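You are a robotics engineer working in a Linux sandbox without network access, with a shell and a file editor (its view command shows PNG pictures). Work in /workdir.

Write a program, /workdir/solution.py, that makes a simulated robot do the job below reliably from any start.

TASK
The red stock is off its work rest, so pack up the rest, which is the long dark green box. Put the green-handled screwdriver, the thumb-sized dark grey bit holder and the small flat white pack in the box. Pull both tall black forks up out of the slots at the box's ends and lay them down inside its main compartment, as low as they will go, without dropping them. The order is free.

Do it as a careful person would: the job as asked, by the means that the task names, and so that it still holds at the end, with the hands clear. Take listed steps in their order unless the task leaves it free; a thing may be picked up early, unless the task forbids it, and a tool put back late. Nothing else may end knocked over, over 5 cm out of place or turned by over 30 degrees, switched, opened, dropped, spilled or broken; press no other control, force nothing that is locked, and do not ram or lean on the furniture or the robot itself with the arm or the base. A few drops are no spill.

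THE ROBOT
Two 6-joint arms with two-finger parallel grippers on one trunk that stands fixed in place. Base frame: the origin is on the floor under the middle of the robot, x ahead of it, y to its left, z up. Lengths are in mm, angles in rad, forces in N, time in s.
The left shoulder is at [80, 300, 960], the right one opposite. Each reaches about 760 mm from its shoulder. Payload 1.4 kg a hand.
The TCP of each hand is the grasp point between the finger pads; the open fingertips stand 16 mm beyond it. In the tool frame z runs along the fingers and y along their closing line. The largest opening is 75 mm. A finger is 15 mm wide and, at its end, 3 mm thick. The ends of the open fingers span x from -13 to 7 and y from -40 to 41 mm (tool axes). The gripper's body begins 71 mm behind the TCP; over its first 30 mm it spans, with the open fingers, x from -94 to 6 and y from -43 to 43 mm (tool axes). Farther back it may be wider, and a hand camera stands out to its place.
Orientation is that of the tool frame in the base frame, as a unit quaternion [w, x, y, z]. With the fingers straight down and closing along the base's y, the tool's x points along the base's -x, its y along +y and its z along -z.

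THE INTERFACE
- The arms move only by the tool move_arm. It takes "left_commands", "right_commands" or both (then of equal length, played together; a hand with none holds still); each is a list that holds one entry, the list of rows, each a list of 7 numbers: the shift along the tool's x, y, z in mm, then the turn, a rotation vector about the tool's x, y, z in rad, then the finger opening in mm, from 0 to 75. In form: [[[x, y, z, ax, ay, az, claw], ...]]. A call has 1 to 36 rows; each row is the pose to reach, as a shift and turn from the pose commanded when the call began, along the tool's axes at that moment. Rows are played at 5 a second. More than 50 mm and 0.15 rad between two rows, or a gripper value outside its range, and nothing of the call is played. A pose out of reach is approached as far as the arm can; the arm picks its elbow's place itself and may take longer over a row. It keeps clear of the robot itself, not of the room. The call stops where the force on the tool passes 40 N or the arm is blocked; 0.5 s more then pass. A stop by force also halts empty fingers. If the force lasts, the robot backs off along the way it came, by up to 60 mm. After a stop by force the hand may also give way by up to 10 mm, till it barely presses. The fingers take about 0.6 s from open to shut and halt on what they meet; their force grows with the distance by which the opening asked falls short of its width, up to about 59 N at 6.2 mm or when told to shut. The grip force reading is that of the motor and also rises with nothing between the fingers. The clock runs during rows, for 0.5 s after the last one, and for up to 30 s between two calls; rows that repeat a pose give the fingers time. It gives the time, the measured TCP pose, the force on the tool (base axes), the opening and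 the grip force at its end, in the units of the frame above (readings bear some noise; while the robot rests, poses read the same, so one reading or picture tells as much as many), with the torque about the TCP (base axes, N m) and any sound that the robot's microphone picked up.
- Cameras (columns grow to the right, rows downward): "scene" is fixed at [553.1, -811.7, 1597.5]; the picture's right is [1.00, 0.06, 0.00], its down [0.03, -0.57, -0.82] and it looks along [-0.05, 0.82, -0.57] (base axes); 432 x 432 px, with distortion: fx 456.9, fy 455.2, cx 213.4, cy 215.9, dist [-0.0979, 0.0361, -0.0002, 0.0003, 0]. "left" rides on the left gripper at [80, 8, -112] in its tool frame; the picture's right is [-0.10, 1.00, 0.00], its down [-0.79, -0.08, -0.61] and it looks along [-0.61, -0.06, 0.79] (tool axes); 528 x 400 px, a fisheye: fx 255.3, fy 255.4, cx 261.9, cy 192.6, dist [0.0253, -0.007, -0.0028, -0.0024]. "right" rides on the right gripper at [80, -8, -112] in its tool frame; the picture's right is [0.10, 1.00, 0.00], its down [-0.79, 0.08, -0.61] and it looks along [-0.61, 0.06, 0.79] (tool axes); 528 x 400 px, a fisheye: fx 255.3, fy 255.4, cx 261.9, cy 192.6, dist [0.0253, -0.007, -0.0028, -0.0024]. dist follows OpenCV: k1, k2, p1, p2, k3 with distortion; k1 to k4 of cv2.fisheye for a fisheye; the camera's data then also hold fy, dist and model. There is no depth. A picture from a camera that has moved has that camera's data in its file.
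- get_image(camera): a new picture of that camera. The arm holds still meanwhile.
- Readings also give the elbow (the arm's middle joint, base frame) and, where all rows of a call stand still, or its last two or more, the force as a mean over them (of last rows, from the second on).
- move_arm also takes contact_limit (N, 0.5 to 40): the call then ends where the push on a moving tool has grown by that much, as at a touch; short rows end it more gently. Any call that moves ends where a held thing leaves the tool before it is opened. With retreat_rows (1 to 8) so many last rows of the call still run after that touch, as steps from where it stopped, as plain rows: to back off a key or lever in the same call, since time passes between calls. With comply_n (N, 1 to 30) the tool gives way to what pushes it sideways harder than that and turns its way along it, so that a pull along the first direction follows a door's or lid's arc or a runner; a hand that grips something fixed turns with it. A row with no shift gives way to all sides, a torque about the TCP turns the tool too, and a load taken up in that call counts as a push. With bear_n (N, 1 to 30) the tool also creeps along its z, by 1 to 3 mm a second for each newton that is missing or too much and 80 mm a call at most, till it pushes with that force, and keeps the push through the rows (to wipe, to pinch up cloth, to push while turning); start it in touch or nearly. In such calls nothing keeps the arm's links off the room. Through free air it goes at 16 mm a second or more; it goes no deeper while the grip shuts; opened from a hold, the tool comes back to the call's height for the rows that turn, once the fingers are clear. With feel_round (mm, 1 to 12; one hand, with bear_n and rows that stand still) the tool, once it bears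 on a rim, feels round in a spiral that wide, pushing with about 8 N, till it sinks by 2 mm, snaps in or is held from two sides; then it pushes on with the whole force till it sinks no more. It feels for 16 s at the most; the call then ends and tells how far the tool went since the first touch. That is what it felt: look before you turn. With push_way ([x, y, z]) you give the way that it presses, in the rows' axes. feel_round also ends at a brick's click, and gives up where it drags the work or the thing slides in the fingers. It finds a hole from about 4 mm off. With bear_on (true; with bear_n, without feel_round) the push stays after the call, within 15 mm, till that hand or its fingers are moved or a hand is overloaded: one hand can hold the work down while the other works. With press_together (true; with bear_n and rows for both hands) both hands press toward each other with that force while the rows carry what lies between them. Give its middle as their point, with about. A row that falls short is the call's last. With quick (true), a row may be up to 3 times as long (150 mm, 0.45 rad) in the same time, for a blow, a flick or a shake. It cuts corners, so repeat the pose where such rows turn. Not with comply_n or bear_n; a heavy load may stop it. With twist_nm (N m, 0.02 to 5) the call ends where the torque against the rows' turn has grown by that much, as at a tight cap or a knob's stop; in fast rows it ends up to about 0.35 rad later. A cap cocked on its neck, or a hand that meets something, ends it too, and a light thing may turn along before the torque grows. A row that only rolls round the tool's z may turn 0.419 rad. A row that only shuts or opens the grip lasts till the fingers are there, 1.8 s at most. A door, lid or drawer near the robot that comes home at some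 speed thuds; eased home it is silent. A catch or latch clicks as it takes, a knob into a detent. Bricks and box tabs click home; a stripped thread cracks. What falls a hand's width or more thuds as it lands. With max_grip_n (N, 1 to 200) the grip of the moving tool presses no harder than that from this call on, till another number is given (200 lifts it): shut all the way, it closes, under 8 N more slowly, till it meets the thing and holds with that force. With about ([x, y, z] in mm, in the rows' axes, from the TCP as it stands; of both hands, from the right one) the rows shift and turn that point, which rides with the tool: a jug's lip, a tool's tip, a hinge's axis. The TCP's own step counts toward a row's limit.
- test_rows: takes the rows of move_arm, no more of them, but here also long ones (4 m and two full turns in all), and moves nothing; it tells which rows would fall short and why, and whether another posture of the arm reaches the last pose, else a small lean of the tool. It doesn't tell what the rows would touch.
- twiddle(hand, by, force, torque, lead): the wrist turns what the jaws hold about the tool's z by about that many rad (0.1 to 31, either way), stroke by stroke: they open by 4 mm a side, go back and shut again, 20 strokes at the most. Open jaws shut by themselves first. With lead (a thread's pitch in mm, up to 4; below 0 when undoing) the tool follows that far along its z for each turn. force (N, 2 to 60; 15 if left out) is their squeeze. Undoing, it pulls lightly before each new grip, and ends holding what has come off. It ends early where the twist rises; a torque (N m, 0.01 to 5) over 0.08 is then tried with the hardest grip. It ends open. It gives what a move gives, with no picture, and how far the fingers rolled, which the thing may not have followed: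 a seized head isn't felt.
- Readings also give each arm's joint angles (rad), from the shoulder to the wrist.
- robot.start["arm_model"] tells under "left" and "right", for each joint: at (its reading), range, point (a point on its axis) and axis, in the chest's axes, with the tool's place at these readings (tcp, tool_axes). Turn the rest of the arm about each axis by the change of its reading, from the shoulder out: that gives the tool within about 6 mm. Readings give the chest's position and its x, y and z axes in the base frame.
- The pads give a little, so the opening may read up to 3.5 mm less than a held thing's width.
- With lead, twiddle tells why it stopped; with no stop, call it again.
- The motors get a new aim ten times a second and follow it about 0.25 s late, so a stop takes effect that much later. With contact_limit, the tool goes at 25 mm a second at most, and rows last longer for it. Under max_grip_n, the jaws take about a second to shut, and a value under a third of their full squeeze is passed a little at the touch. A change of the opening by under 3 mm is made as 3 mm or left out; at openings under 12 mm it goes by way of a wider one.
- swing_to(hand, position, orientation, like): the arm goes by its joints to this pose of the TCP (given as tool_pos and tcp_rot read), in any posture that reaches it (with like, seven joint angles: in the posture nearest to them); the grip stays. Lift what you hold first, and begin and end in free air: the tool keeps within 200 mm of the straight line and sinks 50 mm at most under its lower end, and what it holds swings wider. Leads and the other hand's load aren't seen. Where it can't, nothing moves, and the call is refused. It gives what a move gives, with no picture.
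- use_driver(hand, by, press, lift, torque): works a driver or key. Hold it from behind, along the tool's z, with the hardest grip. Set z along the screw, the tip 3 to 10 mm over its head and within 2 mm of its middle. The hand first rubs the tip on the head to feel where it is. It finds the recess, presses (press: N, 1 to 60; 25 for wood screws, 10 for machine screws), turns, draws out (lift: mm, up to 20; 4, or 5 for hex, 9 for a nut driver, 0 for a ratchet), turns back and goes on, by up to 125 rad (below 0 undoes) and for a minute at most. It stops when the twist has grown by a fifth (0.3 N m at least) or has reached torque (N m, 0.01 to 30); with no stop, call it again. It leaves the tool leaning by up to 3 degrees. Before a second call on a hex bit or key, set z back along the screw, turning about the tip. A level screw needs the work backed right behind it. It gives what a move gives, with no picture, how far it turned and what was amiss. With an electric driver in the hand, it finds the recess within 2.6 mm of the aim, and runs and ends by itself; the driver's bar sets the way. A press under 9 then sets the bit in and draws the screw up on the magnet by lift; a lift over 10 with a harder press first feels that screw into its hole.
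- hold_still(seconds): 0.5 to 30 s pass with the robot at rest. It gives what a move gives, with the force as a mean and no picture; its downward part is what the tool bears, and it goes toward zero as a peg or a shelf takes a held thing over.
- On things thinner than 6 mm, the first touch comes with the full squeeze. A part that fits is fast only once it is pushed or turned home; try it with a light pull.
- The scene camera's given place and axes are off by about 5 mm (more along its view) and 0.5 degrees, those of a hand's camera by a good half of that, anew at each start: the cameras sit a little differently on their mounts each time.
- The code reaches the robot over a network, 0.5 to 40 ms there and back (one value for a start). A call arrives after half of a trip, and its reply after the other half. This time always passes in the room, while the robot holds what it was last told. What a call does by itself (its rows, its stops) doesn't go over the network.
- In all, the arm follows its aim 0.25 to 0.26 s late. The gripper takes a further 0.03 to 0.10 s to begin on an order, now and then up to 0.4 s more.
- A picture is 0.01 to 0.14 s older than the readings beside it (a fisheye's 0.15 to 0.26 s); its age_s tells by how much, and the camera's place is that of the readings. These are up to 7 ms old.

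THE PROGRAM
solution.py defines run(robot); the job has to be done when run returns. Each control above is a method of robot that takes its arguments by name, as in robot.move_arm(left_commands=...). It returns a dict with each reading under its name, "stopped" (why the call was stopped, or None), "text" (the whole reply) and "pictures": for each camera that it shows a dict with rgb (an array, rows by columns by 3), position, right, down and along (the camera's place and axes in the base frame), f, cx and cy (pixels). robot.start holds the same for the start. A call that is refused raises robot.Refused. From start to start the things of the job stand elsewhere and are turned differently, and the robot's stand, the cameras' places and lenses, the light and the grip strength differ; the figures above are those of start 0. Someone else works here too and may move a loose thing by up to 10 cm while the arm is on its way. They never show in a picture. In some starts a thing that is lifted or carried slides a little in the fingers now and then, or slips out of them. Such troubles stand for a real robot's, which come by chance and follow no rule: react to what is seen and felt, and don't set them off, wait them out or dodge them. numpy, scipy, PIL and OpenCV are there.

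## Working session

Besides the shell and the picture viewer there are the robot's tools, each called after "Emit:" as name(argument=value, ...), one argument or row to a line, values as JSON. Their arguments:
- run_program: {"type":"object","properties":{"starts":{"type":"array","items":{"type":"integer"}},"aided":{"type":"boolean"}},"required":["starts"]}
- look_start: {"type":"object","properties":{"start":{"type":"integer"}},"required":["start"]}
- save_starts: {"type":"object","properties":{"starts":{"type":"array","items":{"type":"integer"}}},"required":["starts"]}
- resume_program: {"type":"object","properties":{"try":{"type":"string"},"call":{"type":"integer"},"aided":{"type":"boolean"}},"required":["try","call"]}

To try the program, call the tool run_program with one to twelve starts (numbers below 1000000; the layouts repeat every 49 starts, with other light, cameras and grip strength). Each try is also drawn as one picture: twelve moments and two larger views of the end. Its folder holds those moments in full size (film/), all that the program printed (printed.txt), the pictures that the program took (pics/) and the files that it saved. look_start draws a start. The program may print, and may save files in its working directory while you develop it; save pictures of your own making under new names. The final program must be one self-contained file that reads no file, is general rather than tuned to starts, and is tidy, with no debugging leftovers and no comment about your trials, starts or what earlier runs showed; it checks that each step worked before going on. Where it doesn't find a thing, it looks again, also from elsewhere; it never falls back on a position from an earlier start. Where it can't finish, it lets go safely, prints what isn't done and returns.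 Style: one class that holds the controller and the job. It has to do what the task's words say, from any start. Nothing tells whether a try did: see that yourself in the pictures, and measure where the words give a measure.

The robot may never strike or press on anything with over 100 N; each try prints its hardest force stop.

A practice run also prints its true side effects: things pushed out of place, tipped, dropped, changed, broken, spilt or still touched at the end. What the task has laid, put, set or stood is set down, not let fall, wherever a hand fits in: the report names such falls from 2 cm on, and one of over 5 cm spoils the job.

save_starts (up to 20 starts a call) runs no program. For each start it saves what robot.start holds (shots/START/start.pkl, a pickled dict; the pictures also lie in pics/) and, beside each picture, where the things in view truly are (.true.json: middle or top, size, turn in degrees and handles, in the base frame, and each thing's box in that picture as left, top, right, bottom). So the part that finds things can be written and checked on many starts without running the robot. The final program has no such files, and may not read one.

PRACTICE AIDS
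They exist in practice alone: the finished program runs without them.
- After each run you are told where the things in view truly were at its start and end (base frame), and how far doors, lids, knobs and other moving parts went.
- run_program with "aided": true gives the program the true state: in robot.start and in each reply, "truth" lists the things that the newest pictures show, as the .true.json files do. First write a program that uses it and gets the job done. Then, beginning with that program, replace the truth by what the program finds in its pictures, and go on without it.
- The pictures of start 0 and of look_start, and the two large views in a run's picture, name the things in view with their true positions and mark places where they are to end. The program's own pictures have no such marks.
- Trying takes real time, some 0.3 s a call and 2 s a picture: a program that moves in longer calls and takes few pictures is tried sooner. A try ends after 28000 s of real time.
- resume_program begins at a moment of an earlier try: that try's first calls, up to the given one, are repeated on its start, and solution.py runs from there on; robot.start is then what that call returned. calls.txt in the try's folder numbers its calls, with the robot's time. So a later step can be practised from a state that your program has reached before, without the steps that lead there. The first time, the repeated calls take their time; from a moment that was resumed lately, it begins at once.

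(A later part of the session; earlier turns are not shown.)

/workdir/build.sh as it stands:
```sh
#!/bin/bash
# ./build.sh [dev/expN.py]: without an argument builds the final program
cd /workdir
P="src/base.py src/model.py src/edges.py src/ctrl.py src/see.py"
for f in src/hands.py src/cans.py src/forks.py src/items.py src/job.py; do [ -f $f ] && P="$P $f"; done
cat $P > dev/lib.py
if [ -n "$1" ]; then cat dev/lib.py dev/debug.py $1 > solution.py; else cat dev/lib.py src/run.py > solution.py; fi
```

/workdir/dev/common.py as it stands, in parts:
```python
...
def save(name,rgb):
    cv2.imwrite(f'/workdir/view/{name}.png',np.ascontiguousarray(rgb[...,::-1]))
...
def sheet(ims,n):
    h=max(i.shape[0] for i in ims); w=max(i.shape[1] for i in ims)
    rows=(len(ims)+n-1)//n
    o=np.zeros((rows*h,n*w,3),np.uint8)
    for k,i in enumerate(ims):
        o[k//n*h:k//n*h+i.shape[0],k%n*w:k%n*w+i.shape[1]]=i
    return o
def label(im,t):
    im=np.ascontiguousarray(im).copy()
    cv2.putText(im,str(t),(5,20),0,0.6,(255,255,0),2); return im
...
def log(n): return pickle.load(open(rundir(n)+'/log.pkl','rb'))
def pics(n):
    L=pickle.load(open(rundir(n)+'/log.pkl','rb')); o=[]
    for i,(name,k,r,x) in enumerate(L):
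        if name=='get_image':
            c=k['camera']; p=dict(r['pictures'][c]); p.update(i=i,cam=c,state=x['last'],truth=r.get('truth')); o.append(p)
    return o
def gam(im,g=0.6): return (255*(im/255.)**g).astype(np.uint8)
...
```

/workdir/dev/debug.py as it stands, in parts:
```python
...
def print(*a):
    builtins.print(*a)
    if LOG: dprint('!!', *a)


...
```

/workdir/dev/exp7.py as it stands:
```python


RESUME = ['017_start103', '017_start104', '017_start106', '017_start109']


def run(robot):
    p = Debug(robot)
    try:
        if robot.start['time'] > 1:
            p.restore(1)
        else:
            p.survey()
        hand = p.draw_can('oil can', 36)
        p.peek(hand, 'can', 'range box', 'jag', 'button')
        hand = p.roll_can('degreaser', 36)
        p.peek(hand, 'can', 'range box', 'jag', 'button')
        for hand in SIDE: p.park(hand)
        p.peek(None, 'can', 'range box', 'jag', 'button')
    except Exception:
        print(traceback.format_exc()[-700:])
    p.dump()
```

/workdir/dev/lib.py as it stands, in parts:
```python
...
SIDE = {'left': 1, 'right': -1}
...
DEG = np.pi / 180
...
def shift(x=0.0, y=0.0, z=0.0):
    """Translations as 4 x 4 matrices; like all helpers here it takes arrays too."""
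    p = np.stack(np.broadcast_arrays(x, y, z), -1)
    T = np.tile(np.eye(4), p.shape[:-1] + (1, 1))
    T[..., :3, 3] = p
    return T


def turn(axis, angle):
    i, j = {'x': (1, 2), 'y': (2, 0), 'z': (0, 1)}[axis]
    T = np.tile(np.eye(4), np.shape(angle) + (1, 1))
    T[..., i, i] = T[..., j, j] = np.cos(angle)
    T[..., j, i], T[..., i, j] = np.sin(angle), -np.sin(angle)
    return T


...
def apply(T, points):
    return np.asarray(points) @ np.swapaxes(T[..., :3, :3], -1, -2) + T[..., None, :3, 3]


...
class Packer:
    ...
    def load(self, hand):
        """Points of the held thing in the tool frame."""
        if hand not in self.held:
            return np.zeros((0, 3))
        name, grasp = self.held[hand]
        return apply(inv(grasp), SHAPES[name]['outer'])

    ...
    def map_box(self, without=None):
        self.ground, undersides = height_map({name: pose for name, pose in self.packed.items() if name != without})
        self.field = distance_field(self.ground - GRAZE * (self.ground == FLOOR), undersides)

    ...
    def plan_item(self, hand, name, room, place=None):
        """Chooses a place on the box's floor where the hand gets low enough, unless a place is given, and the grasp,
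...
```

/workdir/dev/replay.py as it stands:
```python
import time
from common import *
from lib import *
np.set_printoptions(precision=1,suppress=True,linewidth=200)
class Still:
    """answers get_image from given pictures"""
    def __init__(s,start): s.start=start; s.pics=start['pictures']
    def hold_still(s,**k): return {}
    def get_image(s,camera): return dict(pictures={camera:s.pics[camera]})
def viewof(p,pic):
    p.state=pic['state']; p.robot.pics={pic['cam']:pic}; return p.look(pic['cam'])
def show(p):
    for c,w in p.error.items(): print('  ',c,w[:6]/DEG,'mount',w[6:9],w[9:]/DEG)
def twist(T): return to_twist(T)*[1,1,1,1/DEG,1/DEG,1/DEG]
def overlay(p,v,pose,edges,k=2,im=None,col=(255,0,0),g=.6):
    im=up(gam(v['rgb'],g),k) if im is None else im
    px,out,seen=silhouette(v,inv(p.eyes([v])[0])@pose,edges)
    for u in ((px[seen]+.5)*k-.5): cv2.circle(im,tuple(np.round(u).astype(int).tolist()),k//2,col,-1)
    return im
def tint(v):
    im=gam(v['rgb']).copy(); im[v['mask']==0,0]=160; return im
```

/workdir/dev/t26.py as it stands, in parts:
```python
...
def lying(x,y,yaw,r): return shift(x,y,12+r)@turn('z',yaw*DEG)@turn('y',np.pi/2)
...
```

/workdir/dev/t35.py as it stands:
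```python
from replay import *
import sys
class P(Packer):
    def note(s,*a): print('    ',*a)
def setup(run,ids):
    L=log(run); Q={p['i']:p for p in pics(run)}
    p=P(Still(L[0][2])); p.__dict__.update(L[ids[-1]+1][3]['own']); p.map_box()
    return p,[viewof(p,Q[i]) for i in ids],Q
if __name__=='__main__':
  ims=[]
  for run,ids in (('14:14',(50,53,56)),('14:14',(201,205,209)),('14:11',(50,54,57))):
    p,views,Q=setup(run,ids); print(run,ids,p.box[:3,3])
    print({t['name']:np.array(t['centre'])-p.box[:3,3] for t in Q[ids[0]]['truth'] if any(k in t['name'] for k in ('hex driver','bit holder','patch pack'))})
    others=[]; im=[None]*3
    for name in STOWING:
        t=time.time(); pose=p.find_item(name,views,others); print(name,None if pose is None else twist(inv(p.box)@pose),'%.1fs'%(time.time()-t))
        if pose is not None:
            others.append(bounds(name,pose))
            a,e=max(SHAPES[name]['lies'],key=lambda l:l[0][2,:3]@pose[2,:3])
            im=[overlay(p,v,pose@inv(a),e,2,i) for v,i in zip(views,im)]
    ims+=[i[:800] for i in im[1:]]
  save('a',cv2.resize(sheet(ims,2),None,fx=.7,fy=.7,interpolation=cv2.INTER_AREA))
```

```bash
cd /workdir; cut -c1-200 runs/019*/debug.txt | tail -75; cat dev/t61.py dev/t62.py dev/t59.py
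```

```text
 59   23s l n 4 at [-22.  108.3  95.1] q [ 11.  52.  37.  53.  88. -78.] F [1.2, -0.7, 0.2] w 75.0 0.0  
 60   23s l n 3 at [-20.2 109.3  88.1] q [ 12.  53.  35.  54.  89. -79.] F [-6.1, 2.6, -2.4] w 75.0 0.1  
 61   23s l n 3 at [-18.1 111.4  75.8] q [ 12.  55.  35.  53.  91. -79.] F [5.2, -0.4, 2.2] w 75.0 0.0  
 62   24s l n 3 at [-14.9 111.   66. ] q [ 12.  56.  36.  52.  93. -79.] F [-5.0, 1.7, 0.2] w 75.0 0.0  
 63   25s l n 5 at [-11.  107.8  54.7] q [ 14.  58.  34.  52.  97. -79.] F [-6.5, 1.1, -0.7] w 75.0 0.1  
 64   25s l n 4 at [-5.7 99.3 47.6] q [ 15.  60.  33.  51. 100. -81.] F [-1.6, 0.8, 1.2] w 75.0 0.1  
 65   27s l n 3 at [-5.5 99.4 47.7] q [ 15.  61.  31.  52. 100. -81.] F [-6.4, 2.8, 0.1] w 60.5 30.6  
 66   28s l n 3 at [ -3.4 103.5  47.3] q [ 15.  60.  33.  50. 100. -81.] F [12.2, -5.6, 3.6] w 60.5 30.5  
 67   29s l n 3 at [ -2.2 108.9  46.6] q [ 14.  59.  36.  48.  98. -82.] F [3.8, -3.1, 1.5] w 60.5 30.2  
 68   30s l n 4 at [ -5.8 125.   47.9] q [ 12.  59.  35.  50.  98. -82.] F [8.0, -1.7, 1.8] w 60.5 30.1  
 69   31s l n 2 at [ -5.  126.   48.4] q [ 12.  58.  38.  48.  98. -83.] F [13.0, -5.1, 2.5] w 60.5 30.3  
 70   32s l n 3 at [ -2.8 137.   47.4] q [ 11.  57.  39.  47.  97. -84.] F [7.6, -2.8, 2.1] w 60.5 30.7  
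   = gun oil spray can    [ 11. 149.  42.] {'yaw': -3.0, 'tilt': 90, 'foot_top_z': [909.0, 976.0]}
   = white degreaser can  [18. -3. 38.] {'yaw': -64.0, 'tilt': 90, 'foot_top_z': [902.0, 973.0]}
 71   33s l n 2 at [ -5.  141.4  45.6] q [ 11.  57.  39.  48.  98. -84.] F [1.4, -1.2, -0.6] w 64.5 0.1  
 72   33s l n 3 at [ -6.  141.6  45.4] q [ 11.  57.  39.  48.  98. -84.] F [-0.1, -1.0, -0.1] w 75.0 0.1  
 73   38s l n 4 at [-11.3 145.4  48.6] q [ 11.  56.  39.  50.  98. -83.] F [-0.9, 0.4, -2.1] w 75.0 0.1  
 74   39s l n 5 at [-14.1 147.7  70.5] q [ 10.  55.  36.  53.  97. -82.] F [-0.7, -0.3, -2.0] w 75.0 0.0  
 75   40s l n 3 at [-17.2 152.5  81.4] q [  9.  54.  35.  54.  96. -81.] F [4.3, -1.3, 0.5] w 75.0 0.1  
 76   41s l n 3 at [-18.6 149.2  90.2] q [  9.  53.  36.  54.  95. -81.] F [-5.8, 0.6, -2.7] w 75.0 0.0  
 77   42s l n 4 at [-19.2 150.6 100.3] q [  9.  52.  36.  53.  95. -79.] F [2.3, 0.3, -0.8] w 75.0 0.1  
 78   43s l n 4 at [-18.5 150.8 121.8] q [ 10.  51.  35.  54.  96. -78.] F [6.8, -1.1, 0.5] w 75.0 0.0  
 79   43s l n 2 at [-20.2 151.7 129. ] q [ 10.  50.  35.  54.  97. -78.] F [5.0, -0.5, -0.3] w 75.0 0.0  
 80   44s l n 3 at [-26.  149.4 137.5] q [ 10.  49.  34.  55.  98. -77.] F [-0.1, 0.6, -1.3] w 75.0 0.0  
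 81   45s hold_still {'seconds': 0.7}
 82   46s get_image {'camera': 'left'}
 83   47s get_image {'camera': 'scene'}
   = green range box      [680. 110. 957.] {'yaw': -90.0, 'tilt': 0, 'foot_top_z': [900.0, 1015.0]}
   = gun oil spray can    [  9. 149.  42.] {'yaw': -3.0, 'tilt': 90, 'foot_top_z': [907.0, 977.0]}
   = oil spray button     [ 6. 70. 42.] {'now': -0.0}
   = flat black jag case  [ 76. 131.  23.] {'yaw': -90.0, 'tilt': 0, 'foot_top_z': [912.0, 934.0]}
   = white degreaser can  [18. -3. 38.] {'yaw': -64.0, 'tilt': 90, 'foot_top_z': [902.0, 973.0]}
   # tool left -15.73664606561896 [ -1.3   1.1   0.6 -42.6  -1.4]
 84   58s l n 3 at [-27.5 149.9 142.2] q [ 10.  48.  35.  55.  98. -77.] F [7.0, -1.4, 2.5] w 0.0 7.3  
 85   63s l n 10 at [ -0.3 -67.4 131.4] q [ 19.  57.  32.  29.  64. -50.] F [-7.4, 2.9, -1.0] w 0.0 6.8  
 86   63s hold_still {'seconds': 0.7}
 87   65s get_image {'camera': 'left'}
   # refind degreaser 0.7777777777777778 [ 3.4  3.6 -0.1  0.   0.  -0.2]
 88   66s l n 5 at [  4.8 -69.  112.3] q [ 19.  58.  35.  26.  64. -50.] F [-0.2, 0.7, 1.7] w 0.0 7.0  
 89   67s l n 4 at [  5.9 -71.9  97.3] q [ 19.  59.  35.  26.  65. -49.] F [-1.8, 1.5, 0.7] w 0.0 7.2  
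 90   68s l n 3 at [  7.3 -75.4  87. ] q [ 20.  61.  34.  26.  66. -48.] F [-6.1, 2.8, -1.1] w 0.0 7.2  
 91   68s l n 3 at [  9.9 -78.7  73.9] q [ 20.  62.  33.  25.  66. -48.] F [-6.6, 2.7, -0.8] w 0.0 6.6  
 92   69s l n 3 at [ 11.3 -79.9  60.7] q [ 20.  63.  34.  23.  66. -48.] F [-4.4, 2.2, -0.1] w 0.0 7.1  
 93   70s l n 3 at [ 13.5 -79.9  46.8] q [ 20.  65.  33.  24.  67. -48.] F [-15.1, 5.3, -1.9] w 0.0 6.9  
 94   71s l n 4 at [ 18.2 -80.3  44.8] q [ 19.  66.  32.  22.  64. -48.] F [-0.9, -0.1, 0.8] w 0.0 6.6  
 95   71s l n 2 at [ 18.4 -80.1  44.8] q [ 19.  66.  32.  23.  64. -49.] F [-3.0, 2.3, 1.0] w 0.0 7.3  
 96   71s l n 2 at [ 16.6 -79.5  41.1] q [ 19.  66.  32.  23.  64. -49.] F [6.9, -1.7, 1.3] w 0.0 7.0  
 97   72s l n 3 at [ 13.1 -73.2  37.4] q [ 19.  63.  40.  18.  62. -49.] F [7.4, -3.5, 2.2] w 0.0 7.3  
 98   73s l n 3 at [  9.9 -66.3  38.9] q [ 18.  61.  42.  18.  62. -49.] F [10.4, -4.0, -1.0] w 0.0 7.5  
 99   74s l n 3 at [  5.9 -57.7  40.4] q [ 18.  59.  47.  17.  62. -49.] F [7.2, -3.2, 0.1] w 0.0 7.2  
100   75s l n 2 at [  4.5 -54.   42.6] q [ 17.  57.  49.  15.  62. -49.] F [7.5, -2.9, 1.1] w 0.0 6.8  
101   76s l n 3 at [  1.7 -47.8  44.6] q [ 17.  55.  53.  13.  61. -50.] F [8.0, -3.1, 1.3] w 0.0 7.4  
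102   77s l n 3 at [ -1.6 -44.7  44.8] q [ 16.  54.  54.  13.  60. -50.] F [7.4, -4.1, 0.7] w 0.0 7.1  
103   78s l n 3 at [ -3.9 -37.7  45.8] q [ 16.  53.  57.  12.  60. -51.] F [7.5, -3.7, 1.7] w 0.0 7.4  
   = white degreaser can  [12. 18. 38.] {'yaw': -74.0, 'tilt': 90, 'foot_top_z': [903.0, 973.0]}
   = gun oil spray can    [  9. 149.  42.] {'yaw': -3.0, 'tilt': 90, 'foot_top_z': [907.0, 977.0]}
104   85s l n 4 at [ -4.3 -36.9  60.9] q [ 16.  53.  53.  17.  62. -49.] F [-6.1, 2.0, -0.9] w 0.0 7.1  
105   86s l n 3 at [ -4.2 -42.9  66.5] q [ 17.  54.  48.  22.  65. -50.] F [-6.9, 2.5, -2.2] w 0.0 7.3  
106   86s l n 4 at [ -3.7 -39.1  78.9] q [ 17.  55.  43.  27.  64. -51.] F [-7.6, 1.8, -1.9] w 0.0 6.9  
107   87s l n 4 at [ -4.1 -35.8  85.2] q [ 17.  55.  41.  29.  64. -53.] F [-1.4, 0.3, -1.8] w 0.0 6.8  
108   88s l n 5 at [ -4.  -32.1 104.6] q [ 16.  55.  38.  32.  63. -54.] F [5.3, -3.0, 1.6] w 0.0 7.1  
109   89s l n 3 at [ -6.7 -24.6 115.6] q [ 15.  53.  38.  34.  62. -56.] F [4.3, -1.4, -0.2] w 0.0 7.4  
110   90s l n 3 at [-10.3 -20.8 123.4] q [ 15.  53.  37.  36.  61. -56.] F [14.2, -3.7, 2.8] w 0.0 7.1  
111   90s l n 3 at [-10.5 -20.7 127.6] q [ 15.  53.  36.  36.  61. -57.] F [1.4, -0.5, -0.4] w 75.0 0.0  
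112   91s hold_still {'seconds': 0.7}
113   92s get_image {'camera': 'left'}
114   92s get_image {'camera': 'scene'}
   = green range box      [680. 110. 957.] {'yaw': -90.0, 'tilt': 0, 'foot_top_z': [900.0, 1015.0]}
   = white degreaser can  [12. 16. 38.] {'yaw': -74.0, 'tilt': 90, 'foot_top_z': [902.0, 973.0]}
   = oil spray button     [ 6. 70. 42.] {'now': -0.0}
   = gun oil spray can    [  9. 149.  42.] {'yaw': -3.0, 'tilt': 90, 'foot_top_z': [907.0, 977.0]}
   = flat black jag case  [ 76. 131.  23.] {'yaw': -90.0, 'tilt': 0, 'foot_top_z': [912.0, 934.0]}
115   95s l n 23 at [-440.7  283.8  260.9] q [-27. -25.  85.  79.  89.  -1.] F [3.2, -0.1, 5.1] w 75.0 0.1  
116   96s get_image {'camera': 'scene'}
   = green range box      [680. 110. 957.] {'yaw': -90.0, 'tilt': 0, 'foot_top_z': [900.0, 1015.0]}
"""flat fork plans"""
from t59 import *
class Q(P):
    def note(s,name,*a): s.X=a[4]
def flat(x,y,z,way,pitch=0,yaw=0): return shift(x,y,z)@turn('z',yaw*DEG)@turn('x',pitch*DEG)@turn('x',-way*np.pi/2)@shift(z=-100)
if __name__=='__main__':
  for n in eval(sys.argv[1]):
    d,T=load(n); p=Q(Still(d)); p.box=shift(*T['green range box']['centre'][:2],900); print('box',p.box[:2,3])
    p.packed={'degreaser':lying(19,32,18,26),'oil can':lying(4,150,-90,30.5)}; p.map_box()
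    for name,z in (('wide fork',24.5),('narrow fork',49.5)):
      for way in (-1,1):
        for h in SIDE:
            o=''
            for x in (20,36):
                y=-235+max(FORKS[name],key=lambda c:c[1])[1]-100 if way<0 else -122
                pl=p.plan_release(h,name,[flat(x,y,z,way)[None],np.zeros(1)])
                o+=' | x %d v %5.0f up %3.0f dip %3.0f first %2.0f last %2.0f'%(x,pl['value'],*p.X[[1,3,4,5]])
            print('  ',name[:4],'%2d'%way,h[0],o,flush=True)
      p.packed[name]=flat(36,-117,z,-1); del p.standing[name]; p.map_box()
"""screwdriver beside a flat fork"""
from t61 import *
class R(P):
    def note(s,name,*a): s.X=a[3]
for n in eval(sys.argv[1]):
    d,T=load(n); p=R(Still(d)); p.box=shift(*T['green range box']['centre'][:2],900); print('box',p.box[:2,3])
    p.packed={'degreaser':lying(10,29,22,26),'oil can':lying(4,150,-90,30.5),'wide fork':flat(38,-117,24.5,-1)}; p.map_box()
    p.lying['screwdriver']=p.box@shift(-232,172,12.5)@turn('z',167.5*DEG)@turn('y',np.pi/2)
    for room in (((-85,-30),(-190,-60)),((-85,-30),(50,190))):
        for h in SIDE:
          for free in (0,1):
            p.held={}
            if free: p.lying['screwdriver']=shift(p.box[0,3]-215,SIDE[h]*150,912.5)@turn('z',167.5*DEG)@turn('y',np.pi/2)
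            else: p.lying['screwdriver']=p.box@shift(-232,172,12.5)@turn('z',167.5*DEG)@turn('y',np.pi/2)
            pl=p.plan_item(h,'screwdriver',room); B=p.box@pl['rest']@pl['grasp']
            if pl['value']>-90: print('  ',room[1],h[0],'relayed'*free,'v %4.0f'%pl['value'],desc(pl['rest']),'fall %2.0f tilt %2.0f'%(p.X[-1],np.arccos(-B[2,2])/DEG),np.round(p.room(h,B,pl['width']+14)),flush=True)
"""fork plans with the degreaser slid along its axis"""
from t26 import *
class P(Packer):
    def note(s,*a): pass
def describe(name,plan):
    R=plan['rest']; pts=apply(R,SHAPES[name]['outer']); last=inv(plan['touch']); 
    return '%s %s c %s az %4.0f pitch %3.0f roll %3.0f top %3.0f value %4.0f excess %3.0f'%(name[:4],plan['hand'][0],apply(R,[[0,0,100]])[0].round(),np.arctan2(R[0,2],R[1,2])/DEG,np.arcsin(R[2,2])/DEG,np.arcsin(R[2,0])/DEG,pts[:,2].max(),plan['value'],plan['excess'])
if __name__=='__main__':
  for slide in eval(sys.argv[1]):
    for n in eval(sys.argv[2]):
        d,T=load(n); p=P(Still(d)); p.box=shift(*T['green range box']['centre'][:2],900)
        p.packed={'degreaser':lying(24.8+slide*np.cos(26*DEG),1.6+slide*np.sin(26*DEG),26,26),'oil can':lying(0,112.5,-93,30.5)}; p.map_box()
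        print('slide',slide,'box',p.box[:2,3],flush=True)
        for name in FORKS:
            ways=[p.resting_places(name,w) for w in (1,-1)]
            print('    costs',[w[1].round() for w in ways])
            ways=[w for w in ways if len(w[1]) and w[1].min()<min(q[1].min(initial=200) for q in ways)+20]
            plans=[max((p.plan_release(h,name,w) for w in ways),key=lambda x:x['value']) for h in SIDE]
            for pl in plans: print('   ',describe(name,pl),flush=True)
            p.packed[name]=max(plans,key=lambda x:x['value'])['rest']; del p.standing[name]; p.map_box()
```

```bash
cd /workdir; cat dev/t58.py; cat > dev/t66.py <<'E'
"""planned vs true screwdriver"""
from replay import *
import sys
for run in sys.argv[1:]:
  for d in sorted(glob.glob('/workdir/runs/%03d_*'%int(run))):
    L=pickle.load(open(d+'/log.pkl','rb'))
    k=next((i for i,l in enumerate(L) if l[3] and 'screwdriver' in l[3]['own']['packed']),None)
    if k is None: continue
    own=L[k][3]['own']; R=own['packed']['screwdriver']; box=own['box'][:3,3]
    tr=[(i,t) for i in range(k,len(L)) for t in (L[i][2].get('truth') or []) if 'hex driver' in t['name']]
    f=lambda t:'%s yaw %4.0f'%((np.array(t['centre'])-box).round(),t.get('yaw',0))
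    c=apply(R,[[0,0,31]])[0]
    print(d[-12:],box[:2].round(-1),'plan',c.round(),'az %4.0f el %3.0f'%(np.arctan2(R[1,2],R[0,2])/DEG,np.arcsin(R[2,2])/DEG),'|',f(tr[0][1]) if tr else '','|',f(tr[-1][1]) if tr else '')
E
cd dev; ./../build.sh dev/exp7.py; python t66.py 16 17
```

```text
from t42 import *
for run in sys.argv[1:]:
    L=log(run); own=L[-1][3]['own']; T={}
    for n,k,r,x in L:
        for t in r.get('truth') or []: T[t['name']]=t
    b=np.array(T['green range box']['centre'])*[1,1,0]+[0,0,900]; print(run)
    for n,tn in (('wide fork','wide rest fork'),('narrow fork','narrow rest fork')):
        if n not in own['packed']: continue
        P=own['packed'][n]; c,h=bounds(n,P); t=T[tn]; pts=apply(P,SHAPES[n]['outer'])
        print('   %s plan c'%n[:4],c[:3,3].round(),'az %4.0f pitch %3.0f roll %3.0f z %3.0f-%3.0f'%(np.arctan2(P[0,2],P[1,2])/DEG,np.arcsin(P[2,2])/DEG,np.arcsin(P[2,0])/DEG,pts[:,2].min(),pts[:,2].max()),'| true',np.array(t['centre'])-b,{k:t[k] for k in t if k in('yaw','tilt','foot_top_z')})
    print('   cans',[(np.array(T[n]['centre'])-b,T[n]['yaw']) for n in T if 'can' in n and ('degreas' in n or 'oil' in n)])
/016_start16 [680. 170.] plan [  -5. -133.   35.] az  -99 el   1 | [  15. -146.   23.] yaw  167 | [  17. -145.   23.] yaw  166
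/016_start24 [690. -90.] plan [   0. -101.   30.] az -126 el  -2 | [  -2. -102.   27.] yaw  -33 | [  -2. -102.   27.] yaw  -33
s/016_start3 [630.  50.] plan [  -8. -132.   35.] az -103 el   0 | [  11. -127.   23.] yaw  161 | [  19. -128.   22.] yaw  159
/016_start37 [680.  10.] plan [-19. -80.  38.] az  114 el  11 | [ -4. -69.  24.] yaw -145 | [ -4. -69.  24.] yaw -145
s/016_start4 [650.  90.] plan [  -9. -137.   35.] az -105 el   0 | [ -13. -121.   23.] yaw  159 | [  -8. -121.   22.] yaw  155
s/016_start5 [630. -50.] plan [ -45. -135.   27.] az  -94 el   0 | [ -37. -128.   24.] yaw  151 | [ -37. -128.   24.] yaw  152
s/016_start8 [690. 110.] plan [  -4. -121.   34.] az  -99 el   4 | [  70. -147.   23.] yaw  163 | [  76. -148.   23.] yaw  170
s/016_start9 [680. 160.] plan [  -5. -126.   34.] az  -98 el   0 | [  73. -139.   22.] yaw   -9 | [  73. -135.   22.] yaw  -15
017_start101 [630.  50.] plan [ 46. -86.  36.] az   64 el  -3 | [ 90. -99.  22.] yaw    0 | [ 92. -99.  22.] yaw    2
017_start102 [650.  90.] plan [ 47. -80.  36.] az   65 el  -0 | [ 77. -79.  23.] yaw   -2 | [ 77. -78.  23.] yaw   -2
017_start103 [630. -40.] plan [ -46. -140.   27.] az  -93 el   0 | [ -43. -136.   27.] yaw    1 | [ -43. -136.   27.] yaw    0
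017_start104 [640.  50.] plan [ 45. -80.  34.] az   68 el  -7 | [ 82. -89.  23.] yaw   -1 | [ 78. -89.  23.] yaw    5
017_start105 [630.  50.] plan [ 47. -81.  36.] az   64 el  -2 | [ 95. -93.  25.] yaw   -1 | [ 94. -93.  25.] yaw   -1
017_start106 [690. 110.] plan [-20. -81.  34.] az  116 el  -2 | [-18. -78.  23.] yaw -146 | [-16. -78.  25.] yaw -154
017_start107 [680. 160.] plan [ 47. -78.  35.] az   66 el  -4 | [ 87. -95.  22.] yaw    0 | [ 88. -95.  22.] yaw    3
017_start108 [640. -30.] plan [ 14. -98.  26.] az -133 el  -1 | [  11. -103.   25.] yaw  -30 | [  12. -105.   25.] yaw  108
017_start109 [680. -80.] plan [ -13. -138.   33.] az -101 el   1 | [   3. -143.   26.] yaw  163 | [   3. -143.   26.] yaw  163
017_start110 [690. 110.] plan [-23. -80.  39.] az  114 el  -3 | [ -8. -77.  23.] yaw -143 | [-11. -78.  25.] yaw -141
017_start111 [630. -50.] plan [ -37. -127.   26.] az -102 el  -1 | [ -40. -110.   23.] yaw   -9 | [ -42. -109.   22.] yaw   -8
017_start113 [690. -90.] plan [ -13. -131.   34.] az  -97 el   0 | [ -16. -130.   24.] yaw  158 | [ -16. -129.   24.] yaw  137
```

```bash
cd /workdir/dev; export OMP_NUM_THREADS=1; sed -i "s/lying(19,32,18,26),'oil can':lying(4,150,-90,30.5)/lying(20,36,10,26),'oil can':lying(4,155,-90,30.5)/; s/for x in (20,36)/for x in (8,18,36)/; s/else -122/else -120/" t61.py; (python t61.py 14,0,11,9 > /tmp/a.txt & python t61.py 3,4,37 > /tmp/b.txt; wait); cat /tmp/a.txt /tmp/b.txt | grep -v "v *-[0-9]\{3,\}.*v *-[0-9]\{3,\}.*v *-[0-9]\{3,\}"
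```

```text
box [680. 110.]
   wide -1 r  | x 8 v   -32 up  72 dip  21 first 39 last 27 | x 18 v   -27 up  60 dip  17 first 35 last 22 | x 36 v    -9 up  56 dip  14 first 32 last  4
   wide  1 l  | x 8 v   -25 up 149 dip   7 first 38 last 19 | x 18 v   -18 up 140 dip   5 first 39 last 11 | x 36 v    -8 up 113 dip  10 first 32 last  4
   wide  1 r  | x 8 v   -31 up  46 dip  -6 first 37 last 26 | x 18 v   -29 up  40 dip  -2 first 35 last 24 | x 36 v   -25 up  41 dip   0 first 31 last 11
   narr -1 l  | x 8 v   -12 up  40 dip -30 first 37 last  7 | x 18 v    -8 up  44 dip -30 first 33 last  4 | x 36 v   -10 up  42 dip -16 first 27 last  6
   narr -1 r  | x 8 v   -21 up  90 dip  10 first 32 last 17 | x 18 v   -17 up  82 dip   7 first 29 last 12 | x 36 v    -9 up  88 dip  14 first 27 last  6
   narr  1 l  | x 8 v    -9 up 135 dip  14 first 35 last  4 | x 18 v    -9 up 131 dip  15 first 32 last  4 | x 36 v    -9 up 130 dip   5 first 27 last  6
   narr  1 r  | x 8 v   -26 up  81 dip   1 first 29 last 14 | x 18 v   -25 up  80 dip   0 first 28 last 11 | x 36 v   -22 up  80 dip  -1 first 25 last  5
box [630. -40.]
   wide -1 r  | x 8 v    -9 up  42 dip  21 first 37 last  4 | x 18 v    -9 up  42 dip  22 first 34 last  4 | x 36 v    -8 up  44 dip  12 first 32 last  4
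   wide  1 l  | x 8 v   -30 up 148 dip  12 first 37 last 25 | x 18 v   -29 up 141 dip  11 first 34 last 22 | x 36 v   -47 up 158 dip   6 first 32 last 17
   wide  1 r  | x 8 v   -10 up 148 dip -19 first 45 last  4 | x 18 v    -9 up 135 dip  -5 first 39 last  4 | x 36 v    -8 up 108 dip  11 first 32 last  4
   narr -1 l  | x 8 v   -11 up  40 dip -30 first 36 last  6 | x 18 v    -9 up  42 dip -30 first 33 last  4 | x 36 v   -11 up  43 dip -27 first 28 last  7
   narr -1 r  | x 8 v    -9 up  90 dip  19 first 34 last  4 | x 18 v    -8 up  89 dip  19 first 29 last  4 | x 36 v    -9 up  95 dip   8 first 27 last  6
   narr  1 l  | x 8 v   -17 up 135 dip  14 first 32 last 13 | x 18 v   -16 up 131 dip  11 first 29 last 11 | x 36 v   -13 up 129 dip  12 first 26 last  6
   narr  1 r  | x 8 v    -9 up 102 dip   7 first 36 last  4 | x 18 v    -8 up 114 dip  11 first 29 last  4 | x 36 v    -9 up  86 dip   9 first 27 last  5
box [680. -90.]
   wide -1 r  | x 8 v   -21 up  97 dip   5 first 36 last 17 | x 18 v    -9 up  40 dip  18 first 40 last  4 | x 36 v    -8 up  81 dip  11 first 32 last  4
   wide  1 r  | x 8 v   -23 up 136 dip -16 first 39 last 18 | x 18 v   -17 up 144 dip  -8 first 38 last 12 | x 36 v    -8 up  93 dip   9 first 32 last  4
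   narr -1 r  | x 8 v    -9 up 108 dip  10 first 38 last  4 | x 18 v    -8 up  89 dip  18 first 29 last  4 | x 36 v    -9 up  89 dip   8 first 27 last  6
   narr  1 r  | x 8 v    -9 up 121 dip  11 first 33 last  4 | x 18 v    -8 up  97 dip   3 first 31 last  4 | x 36 v    -9 up  89 dip   9 first 27 last  5
box [680. 160.]
   wide -1 l  | x 8 v   -35 up  82 dip  -0 first 36 last 19 | x 18 v   -26 up  81 dip   1 first 34 last 15 | x 36 v   -19 up  81 dip  -1 first 31 last  4
   wide -1 r  | x 8 v   -39 up  79 dip  19 first 36 last 31 | x 18 v   -36 up  79 dip  19 first 34 last 29 | x 36 v   -25 up  93 dip  10 first 31 last 11
   wide  1 l  | x 8 v   -23 up 140 dip  10 first 41 last 15 | x 18 v   -13 up 145 dip   6 first 44 last  4 | x 36 v    -8 up 109 dip  11 first 32 last  4
   wide  1 r  | x 8 v   -58 up  40 dip -13 first 37 last 28 | x 18 v   -82 up  59 dip -12 first 33 last 26 | x 36 v  -328 up  40 dip -14 first 40 last  9
   narr -1 l  | x 8 v   -10 up  40 dip -29 first 37 last  5 | x 18 v    -8 up  47 dip -30 first 32 last  4 | x 36 v    -9 up  40 dip  -5 first 28 last  5
   narr -1 r  | x 8 v   -27 up  86 dip  19 first 32 last 23 | x 18 v   -23 up  86 dip  17 first 30 last 19 | x 36 v   -12 up  89 dip  14 first 27 last  7
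   narr  1 l  | x 8 v    -9 up 134 dip  14 first 34 last  4 | x 18 v    -8 up 131 dip  12 first 29 last  4 | x 36 v    -9 up  94 dip   5 first 27 last  6
box [630.  60.]
   wide -1 r  | x 8 v   -10 up  41 dip  19 first 43 last  4 | x 18 v    -9 up  55 dip  22 first 34 last  4 | x 36 v    -8 up 102 dip  -3 first 32 last  4
   wide  1 l  | x 8 v   -12 up 148 dip   7 first 46 last  6 | x 18 v    -9 up 138 dip  11 first 39 last  4 | x 36 v    -8 up 101 dip  15 first 32 last  4
   wide  1 r  | x 8 v   -21 up  40 dip   6 first 39 last 13 | x 18 v   -16 up 149 dip -21 first 41 last 11 | x 36 v    -8 up  82 dip   5 first 32 last  4
   narr -1 l  | x 8 v    -9 up  40 dip -30 first 37 last  4 | x 18 v    -8 up 106 dip -30 first 32 last  4 | x 36 v    -9 up  42 dip  -6 first 27 last  6
   narr -1 r  | x 8 v    -9 up  95 dip  18 first 34 last  4 | x 18 v    -8 up  91 dip  18 first 29 last  4 | x 36 v    -9 up  87 dip   6 first 27 last  6
   narr  1 l  | x 8 v    -8 up 134 dip  12 first 31 last  4 | x 18 v    -8 up 125 dip  11 first 29 last  4 | x 36 v    -9 up 109 dip   5 first 27 last  6
   narr  1 r  | x 8 v    -9 up  89 dip   1 first 37 last  4 | x 18 v    -8 up  89 dip   2 first 31 last  4 | x 36 v    -9 up  83 dip   3 first 27 last  5
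box [630. 110.]
   wide -1 l  | x 8 v   -21 up  81 dip   0 first 37 last 15 | x 18 v   -16 up  81 dip   1 first 35 last 11 | x 36 v    -9 up  82 dip   1 first 32 last  4
   wide -1 r  | x 8 v   -13 up  40 dip  14 first 43 last  4 | x 18 v    -9 up  40 dip  18 first 35 last  4 | x 36 v    -8 up  44 dip  11 first 32 last  4
   wide  1 l  | x 8 v   -10 up 139 dip  16 first 45 last  4 | x 18 v    -9 up  94 dip  21 first 36 last  4 | x 36 v    -8 up 109 dip  11 first 32 last  4
   wide  1 r  | x 8 v   -24 up  41 dip   0 first 38 last 19 | x 18 v   -24 up  40 dip  12 first 35 last 19 | x 36 v    -9 up  43 dip   8 first 32 last  5
   narr -1 l  | x 8 v    -9 up 135 dip -27 first 34 last  4 | x 18 v    -8 up 129 dip -29 first 32 last  4 | x 36 v    -9 up  40 dip   3 first 27 last  5
   narr -1 r  | x 8 v    -9 up  97 dip  14 first 36 last  4 | x 18 v    -8 up  90 dip  18 first 29 last  4 | x 36 v    -9 up  95 dip   7 first 27 last  6
   narr  1 l  | x 8 v    -8 up 114 dip  14 first 32 last  4 | x 18 v    -8 up 130 dip   6 first 29 last  4 | x 36 v    -9 up  73 dip   1 first 27 last  5
   narr  1 r  | x 8 v   -11 up  81 dip   1 first 36 last  5 | x 18 v    -9 up  92 dip   0 first 32 last  4 | x 36 v    -9 up  87 dip   5 first 27 last  6
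box [680.  10.]
   wide -1 r  | x 8 v   -24 up  79 dip  17 first 37 last 20 | x 18 v   -11 up  40 dip  13 first 40 last  4 | x 36 v    -8 up  44 dip  11 first 32 last  4
   wide  1 l  | x 8 v   -39 up 147 dip  14 first 35 last 25 | x 18 v   -41 up 146 dip  12 first 33 last 22 | x 36 v   -84 up 160 dip   5 first 30 last 12
   wide  1 r  | x 8 v   -26 up  41 dip  -3 first 37 last 21 | x 18 v   -24 up  40 dip   4 first 35 last 19 | x 36 v    -9 up  41 dip  13 first 32 last  5
   narr -1 l  | x 8 v   -19 up  40 dip -30 first 33 last 13 | x 18 v   -15 up  40 dip -30 first 32 last  9 | x 36 v   -12 up  41 dip -30 first 27 last  8
   narr -1 r  | x 8 v   -13 up  95 dip  16 first 34 last  8 | x 18 v    -8 up  96 dip  13 first 31 last  4 | x 36 v    -9 up  83 dip   6 first 27 last  5
   narr  1 l  | x 8 v   -24 up 137 dip  14 first 30 last 16 | x 18 v   -19 up 138 dip  13 first 28 last  6 | x 36 v   -26 up 160 dip  14 first 28 last 10
   narr  1 r  | x 8 v   -14 up  94 dip   2 first 34 last  8 | x 18 v    -9 up  89 dip   1 first 32 last  4 | x 36 v    -9 up  84 dip   6 first 28 last  5
```

```bash
cd /workdir/dev
cat > t67.py <<'E'
"""screwdriver toward the far wall"""
from t61 import *
class R(P):
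    def note(s,name,*a): s.X=a[3]
for n in eval(sys.argv[1]):
    d,T=load(n); p=R(Still(d)); p.box=shift(*T['green range box']['centre'][:2],900); print('box',p.box[:2,3])
    p.packed={'degreaser':lying(20,36,10,26),'oil can':lying(4,155,-90,30.5)}; p.map_box()
    for h in SIDE:
      for x in (30,45,60,75):
        room=((x,x+.1),(-190,-20))
        p.held={}
        p.lying['screwdriver']=shift(p.box[0,3]-215,SIDE[h]*150,912.5)@turn('z',167.5*DEG)@turn('y',np.pi/2)
        pl=p.plan_item(h,'screwdriver',room); B=p.box@pl['rest']@pl['grasp']; R_=pl['rest']
        if pl['value']>-90: print('  ',h[0],x,'v %4.0f'%pl['value'],R_[:3,3].round(),'az %4.0f el %3.0f'%(np.arctan2(R_[1,2],R_[0,2])/DEG,np.arcsin(R_[2,2])/DEG),'fall %2.0f tilt %2.0f'%(p.X[-1],np.arccos(-B[2,2])/DEG),np.round(p.room(h,B,pl['width']+14)),flush=True)
E
export OMP_NUM_THREADS=1; (python t67.py 14,0,11,9 > /tmp/a.txt & python t67.py 3,4,37 > /tmp/b.txt; wait); cat /tmp/a.txt /tmp/b.txt
```

```text
box [680. 110.]
   l 30 v  -20 [ 30. -90.  38.] az   71 el  -3 fall 15 tilt 53 [9. 5.]
   l 45 v  -27 [ 45. -81.  44.] az   65 el  -0 fall 19 tilt 56 [9. 5.]
   l 60 v  -28 [ 60. -49.  42.] az -145 el   0 fall 17 tilt 61 [9. 5.]
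   l 75 v  -52 [ 75. -35.  61.] az -125 el -11 fall 28 tilt 67 [10.  6.]
   r 30 v  -23 [  30. -135.   34.] az  112 el   2 fall  9 tilt 53 [6. 4.]
   r 45 v  -30 [  45. -132.   48.] az  119 el   0 fall 23 tilt 57 [9. 5.]
   r 60 v  -44 [  60. -134.   52.] az  142 el   0 fall 28 tilt 63 [7. 2.]
   r 75 v  -71 [  75. -139.   76.] az  134 el -19 fall 28 tilt 70 [9. 4.]
box [630. -40.]
   l 30 v  -45 [ 30. -58.  47.] az  110 el  12 fall 16 tilt 58 [9. 5.]
   l 45 v  -53 [ 45. -48.  60.] az -132 el -14 fall 21 tilt 67 [7. 5.]
   l 60 v  -56 [ 60. -48.  68.] az -135 el -16 fall 25 tilt 69 [9. 5.]
   l 75 v  -70 [ 75. -39.  75.] az -137 el -20 fall 26 tilt 71 [9. 5.]
   r 30 v  -11 [ 30. -37.  27.] az -132 el   0 fall  3 tilt 50 [9. 9.]
   r 45 v  -12 [ 45. -73.  26.] az -144 el  -1 fall  2 tilt 51 [ 9. 13.]
   r 60 v  -11 [ 60. -78.  26.] az -138 el  -0 fall  2 tilt 51 [9. 6.]
   r 75 v  -17 [  75. -106.   37.] az  104 el   0 fall 12 tilt 47 [ 9. 24.]
box [680. -90.]
   r 30 v  -15 [ 30. -81.  30.] az -131 el  -2 fall  7 tilt 54 [9. 6.]
   r 45 v  -16 [  45. -126.   36.] az  110 el   0 fall 11 tilt 43 [9. 5.]
   r 60 v  -17 [  60. -151.   36.] az   99 el   1 fall 11 tilt 46 [9. 6.]
   r 75 v  -18 [  75. -124.   34.] az  105 el   8 fall  6 tilt 49 [9. 5.]
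box [680. 160.]
   l 30 v  -17 [  30. -102.   37.] az   74 el   1 fall 12 tilt 49 [9. 5.]
   l 45 v  -19 [  45. -103.   38.] az -121 el  -0 fall 14 tilt 55 [ 9. 10.]
   l 60 v  -21 [ 60. -44.  37.] az -140 el  -0 fall 13 tilt 60 [9. 6.]
   l 75 v  -36 [ 75. -76.  40.] az  110 el  13 fall  9 tilt 58 [10.  6.]
   r 30 v  -74 [  30. -108.   71.] az -136 el -21 fall 21 tilt 75 [4. 4.]
   r 45 v  -80 [  45. -171.   73.] az -168 el -34 fall  3 tilt 76 [4. 5.]
   r 60 v  -87 [  60. -159.   84.] az  169 el -24 fall 28 tilt 79 [5. 5.]
box [630.  60.]
   l 30 v  -17 [ 30. -82.  36.] az   57 el   2 fall 11 tilt 46 [9. 5.]
   l 45 v  -17 [ 45. -92.  37.] az   70 el   1 fall 12 tilt 50 [9. 6.]
   l 60 v  -18 [ 60. -73.  37.] az   71 el  -0 fall 13 tilt 51 [9. 5.]
   l 75 v  -33 [ 75. -75.  43.] az   78 el  -0 fall 19 tilt 57 [9. 5.]
   r 30 v  -11 [ 30. -81.  27.] az -131 el  -0 fall  3 tilt 52 [9. 6.]
   r 45 v  -16 [  45. -118.   36.] az  119 el   0 fall 11 tilt 41 [9. 7.]
   r 60 v  -17 [  60. -112.   36.] az  107 el   0 fall 12 tilt 46 [9. 5.]
   r 75 v  -17 [  75. -141.   37.] az  106 el   0 fall 12 tilt 47 [9. 6.]
box [630. 110.]
   l 30 v  -16 [ 30. -77.  35.] az -116 el   1 fall 11 tilt 41 [9. 9.]
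   l 45 v  -14 [ 45. -94.  29.] az  140 el  -1 fall  5 tilt 53 [9. 5.]
   l 60 v  -17 [ 60. -97.  37.] az   76 el   0 fall 12 tilt 49 [9. 6.]
   l 75 v  -18 [ 75. -96.  36.] az -110 el   4 fall 10 tilt 51 [9. 5.]
   r 30 v  -16 [  30. -130.   36.] az  115 el   0 fall 11 tilt 42 [9. 7.]
   r 45 v  -17 [  45. -126.   36.] az  118 el  -0 fall 12 tilt 46 [9. 8.]
   r 60 v  -17 [  60. -129.   36.] az  113 el   2 fall 11 tilt 48 [9. 6.]
   r 75 v  -18 [  75. -143.   35.] az  105 el   8 fall  7 tilt 49 [9. 6.]
box [680.  10.]
   l 30 v  -57 [ 30. -45.  56.] az  115 el   8 fall 28 tilt 61 [9. 2.]
   l 45 v  -71 [ 45. -35.  73.] az -134 el -17 fall 28 tilt 72 [5. 5.]
   l 60 v  -81 [ 60. -20.  82.] az -160 el -41 fall  1 tilt 80 [9. 5.]
   r 30 v  -17 [  30. -121.   36.] az  116 el   1 fall 11 tilt 45 [9. 7.]
   r 45 v  -17 [  45. -136.   36.] az  111 el   1 fall 12 tilt 47 [9. 7.]
   r 60 v  -17 [  60. -131.   37.] az  114 el   0 fall 13 tilt 51 [9. 5.]
   r 75 v  -21 [  75. -134.   37.] az  109 el   3 fall 12 tilt 54 [9. 5.]
```

```bash
cd /workdir/dev; cat t65.py t42.py; python - <<'E'
from common import *
d,T=load(14)
for k,t in T.items():
    if any(s in k for s in ('can','button','jag','driver','fork')) : print(k,{a:b for a,b in t.items() if a not in('name','box')})
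E
```

```text
from replay import *
import sys
def green(rgb):
    f=cv2.GaussianBlur(255*(rgb.astype(np.float32)/255)**.65,(0,0),1.0); g=f[...,1]-(f[...,0]+f[...,2])/2
    return np.dstack([np.clip(60+6*g,0,255)]*3).astype(np.uint8)
ims=[]
for run in sys.argv[1:]:
    L=log(run); Q=pics(run)
    first=[q for q in Q if 'screwdriver' in L[q['i']][3]['own']['packed'] and q['cam']!='scene'][0]
    wide=[q for q in Q if 'wide fork' in L[q['i']][3]['own']['packed'] and q['cam']!='scene'][1]
    nar=[q for q in Q if 'narrow fork' in L[q['i']][3]['own']['packed'] and q['cam']!='scene'][1]
    ims+=[green(q["rgb"]) for q in (first,wide,nar)]
    print(run,first['i'],wide['i'],nar['i'])
save('a',sheet(ims,3))
from t35 import *
def sweeps(run):
    L=log(run); out=[]; Q=[i for i,(n,k,r,x) in enumerate(L) if n=='get_image']
    N=pickle.load(open(rundir(run)+'/notes.pkl','rb'))
    for c in sorted({n[0] for n in N['candidate']}):
        k=Q.index(c); out.append(Q[k-4:k+1])
    return out
def truths(Q,ids):
    T={}
    for i in ids:
        for t in Q[i]['truth']: T[t['name']]=t
    return T
if __name__=='__main__':
  for run in sys.argv[1:]:
    for ids in sweeps(run)[:4]:
        p,views,Q=setup(run,ids); p.blocks={}; C=[]; p.note=lambda *a: C.append(a)
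        T=truths(Q,ids); b=np.array(T['green range box']['centre'])*[1,1,0]; t=time.time(); s=f'{run} {ids[-1]}: '
        for name,true in zip(ITEMS,('green hex driver','grey bit holder','white patch pack')):
            if name in p.packed: continue
            C.clear(); pose=p.find_item(name,views)
            want=np.array(T[true]['centre'])-b+([24,-6,0] if name=='screwdriver' else 0)
            good=[c[2] for c in C if np.linalg.norm(c[4][:2]-want[:2])<8 and (c[5][2]>.9 or name=='screwdriver')]
            near=[c[2] for c in C if np.linalg.norm(c[4][:2]-want[:2])<40 and c[2] not in good]
            far=[c[2] for c in C if np.linalg.norm(c[4][:2]-want[:2])>=40]
            s+='%s %.2f/%.2f/%.2f %s | '%(name[:4],max(good+[0]),max(near+[0]),max(far+[0]),'NONE' if pose is None else (inv(p.box)@pose)[:2,3]-want[:2])
            if pose is not None: p.blocks[name]=bounds(name,pose)
        print(s,'%.0fs'%(time.time()-t),flush=True)
green hex driver {'centre': [421.0, 286.0, 911.0], 'size': [25.0, 25.0, 142.0], 'yaw': -90.0, 'tilt': 92, 'foot_top_z': [894.0, 928.0]}
narrow rest fork {'centre': [678.0, -150.0, 1065.0], 'size': [25.0, 112.0, 231.0], 'yaw': -90.0, 'tilt': 0, 'foot_top_z': [950.0, 1181.0]}
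wide rest fork {'centre': [678.0, 363.0, 1059.0], 'size': [25.0, 112.0, 218.0], 'yaw': -90.0, 'tilt': 0, 'foot_top_z': [950.0, 1168.0]}
```

```bash
cd /workdir/dev; python - <<'E'
from common import *
Q={p['i']:p for p in pics('19')}
save('a',sheet([label(gam(Q[i]['rgb']),i) for i in sorted(Q) if Q[i]['cam']!='scene'][-4:],2))
E
```

```text
(no output)
```

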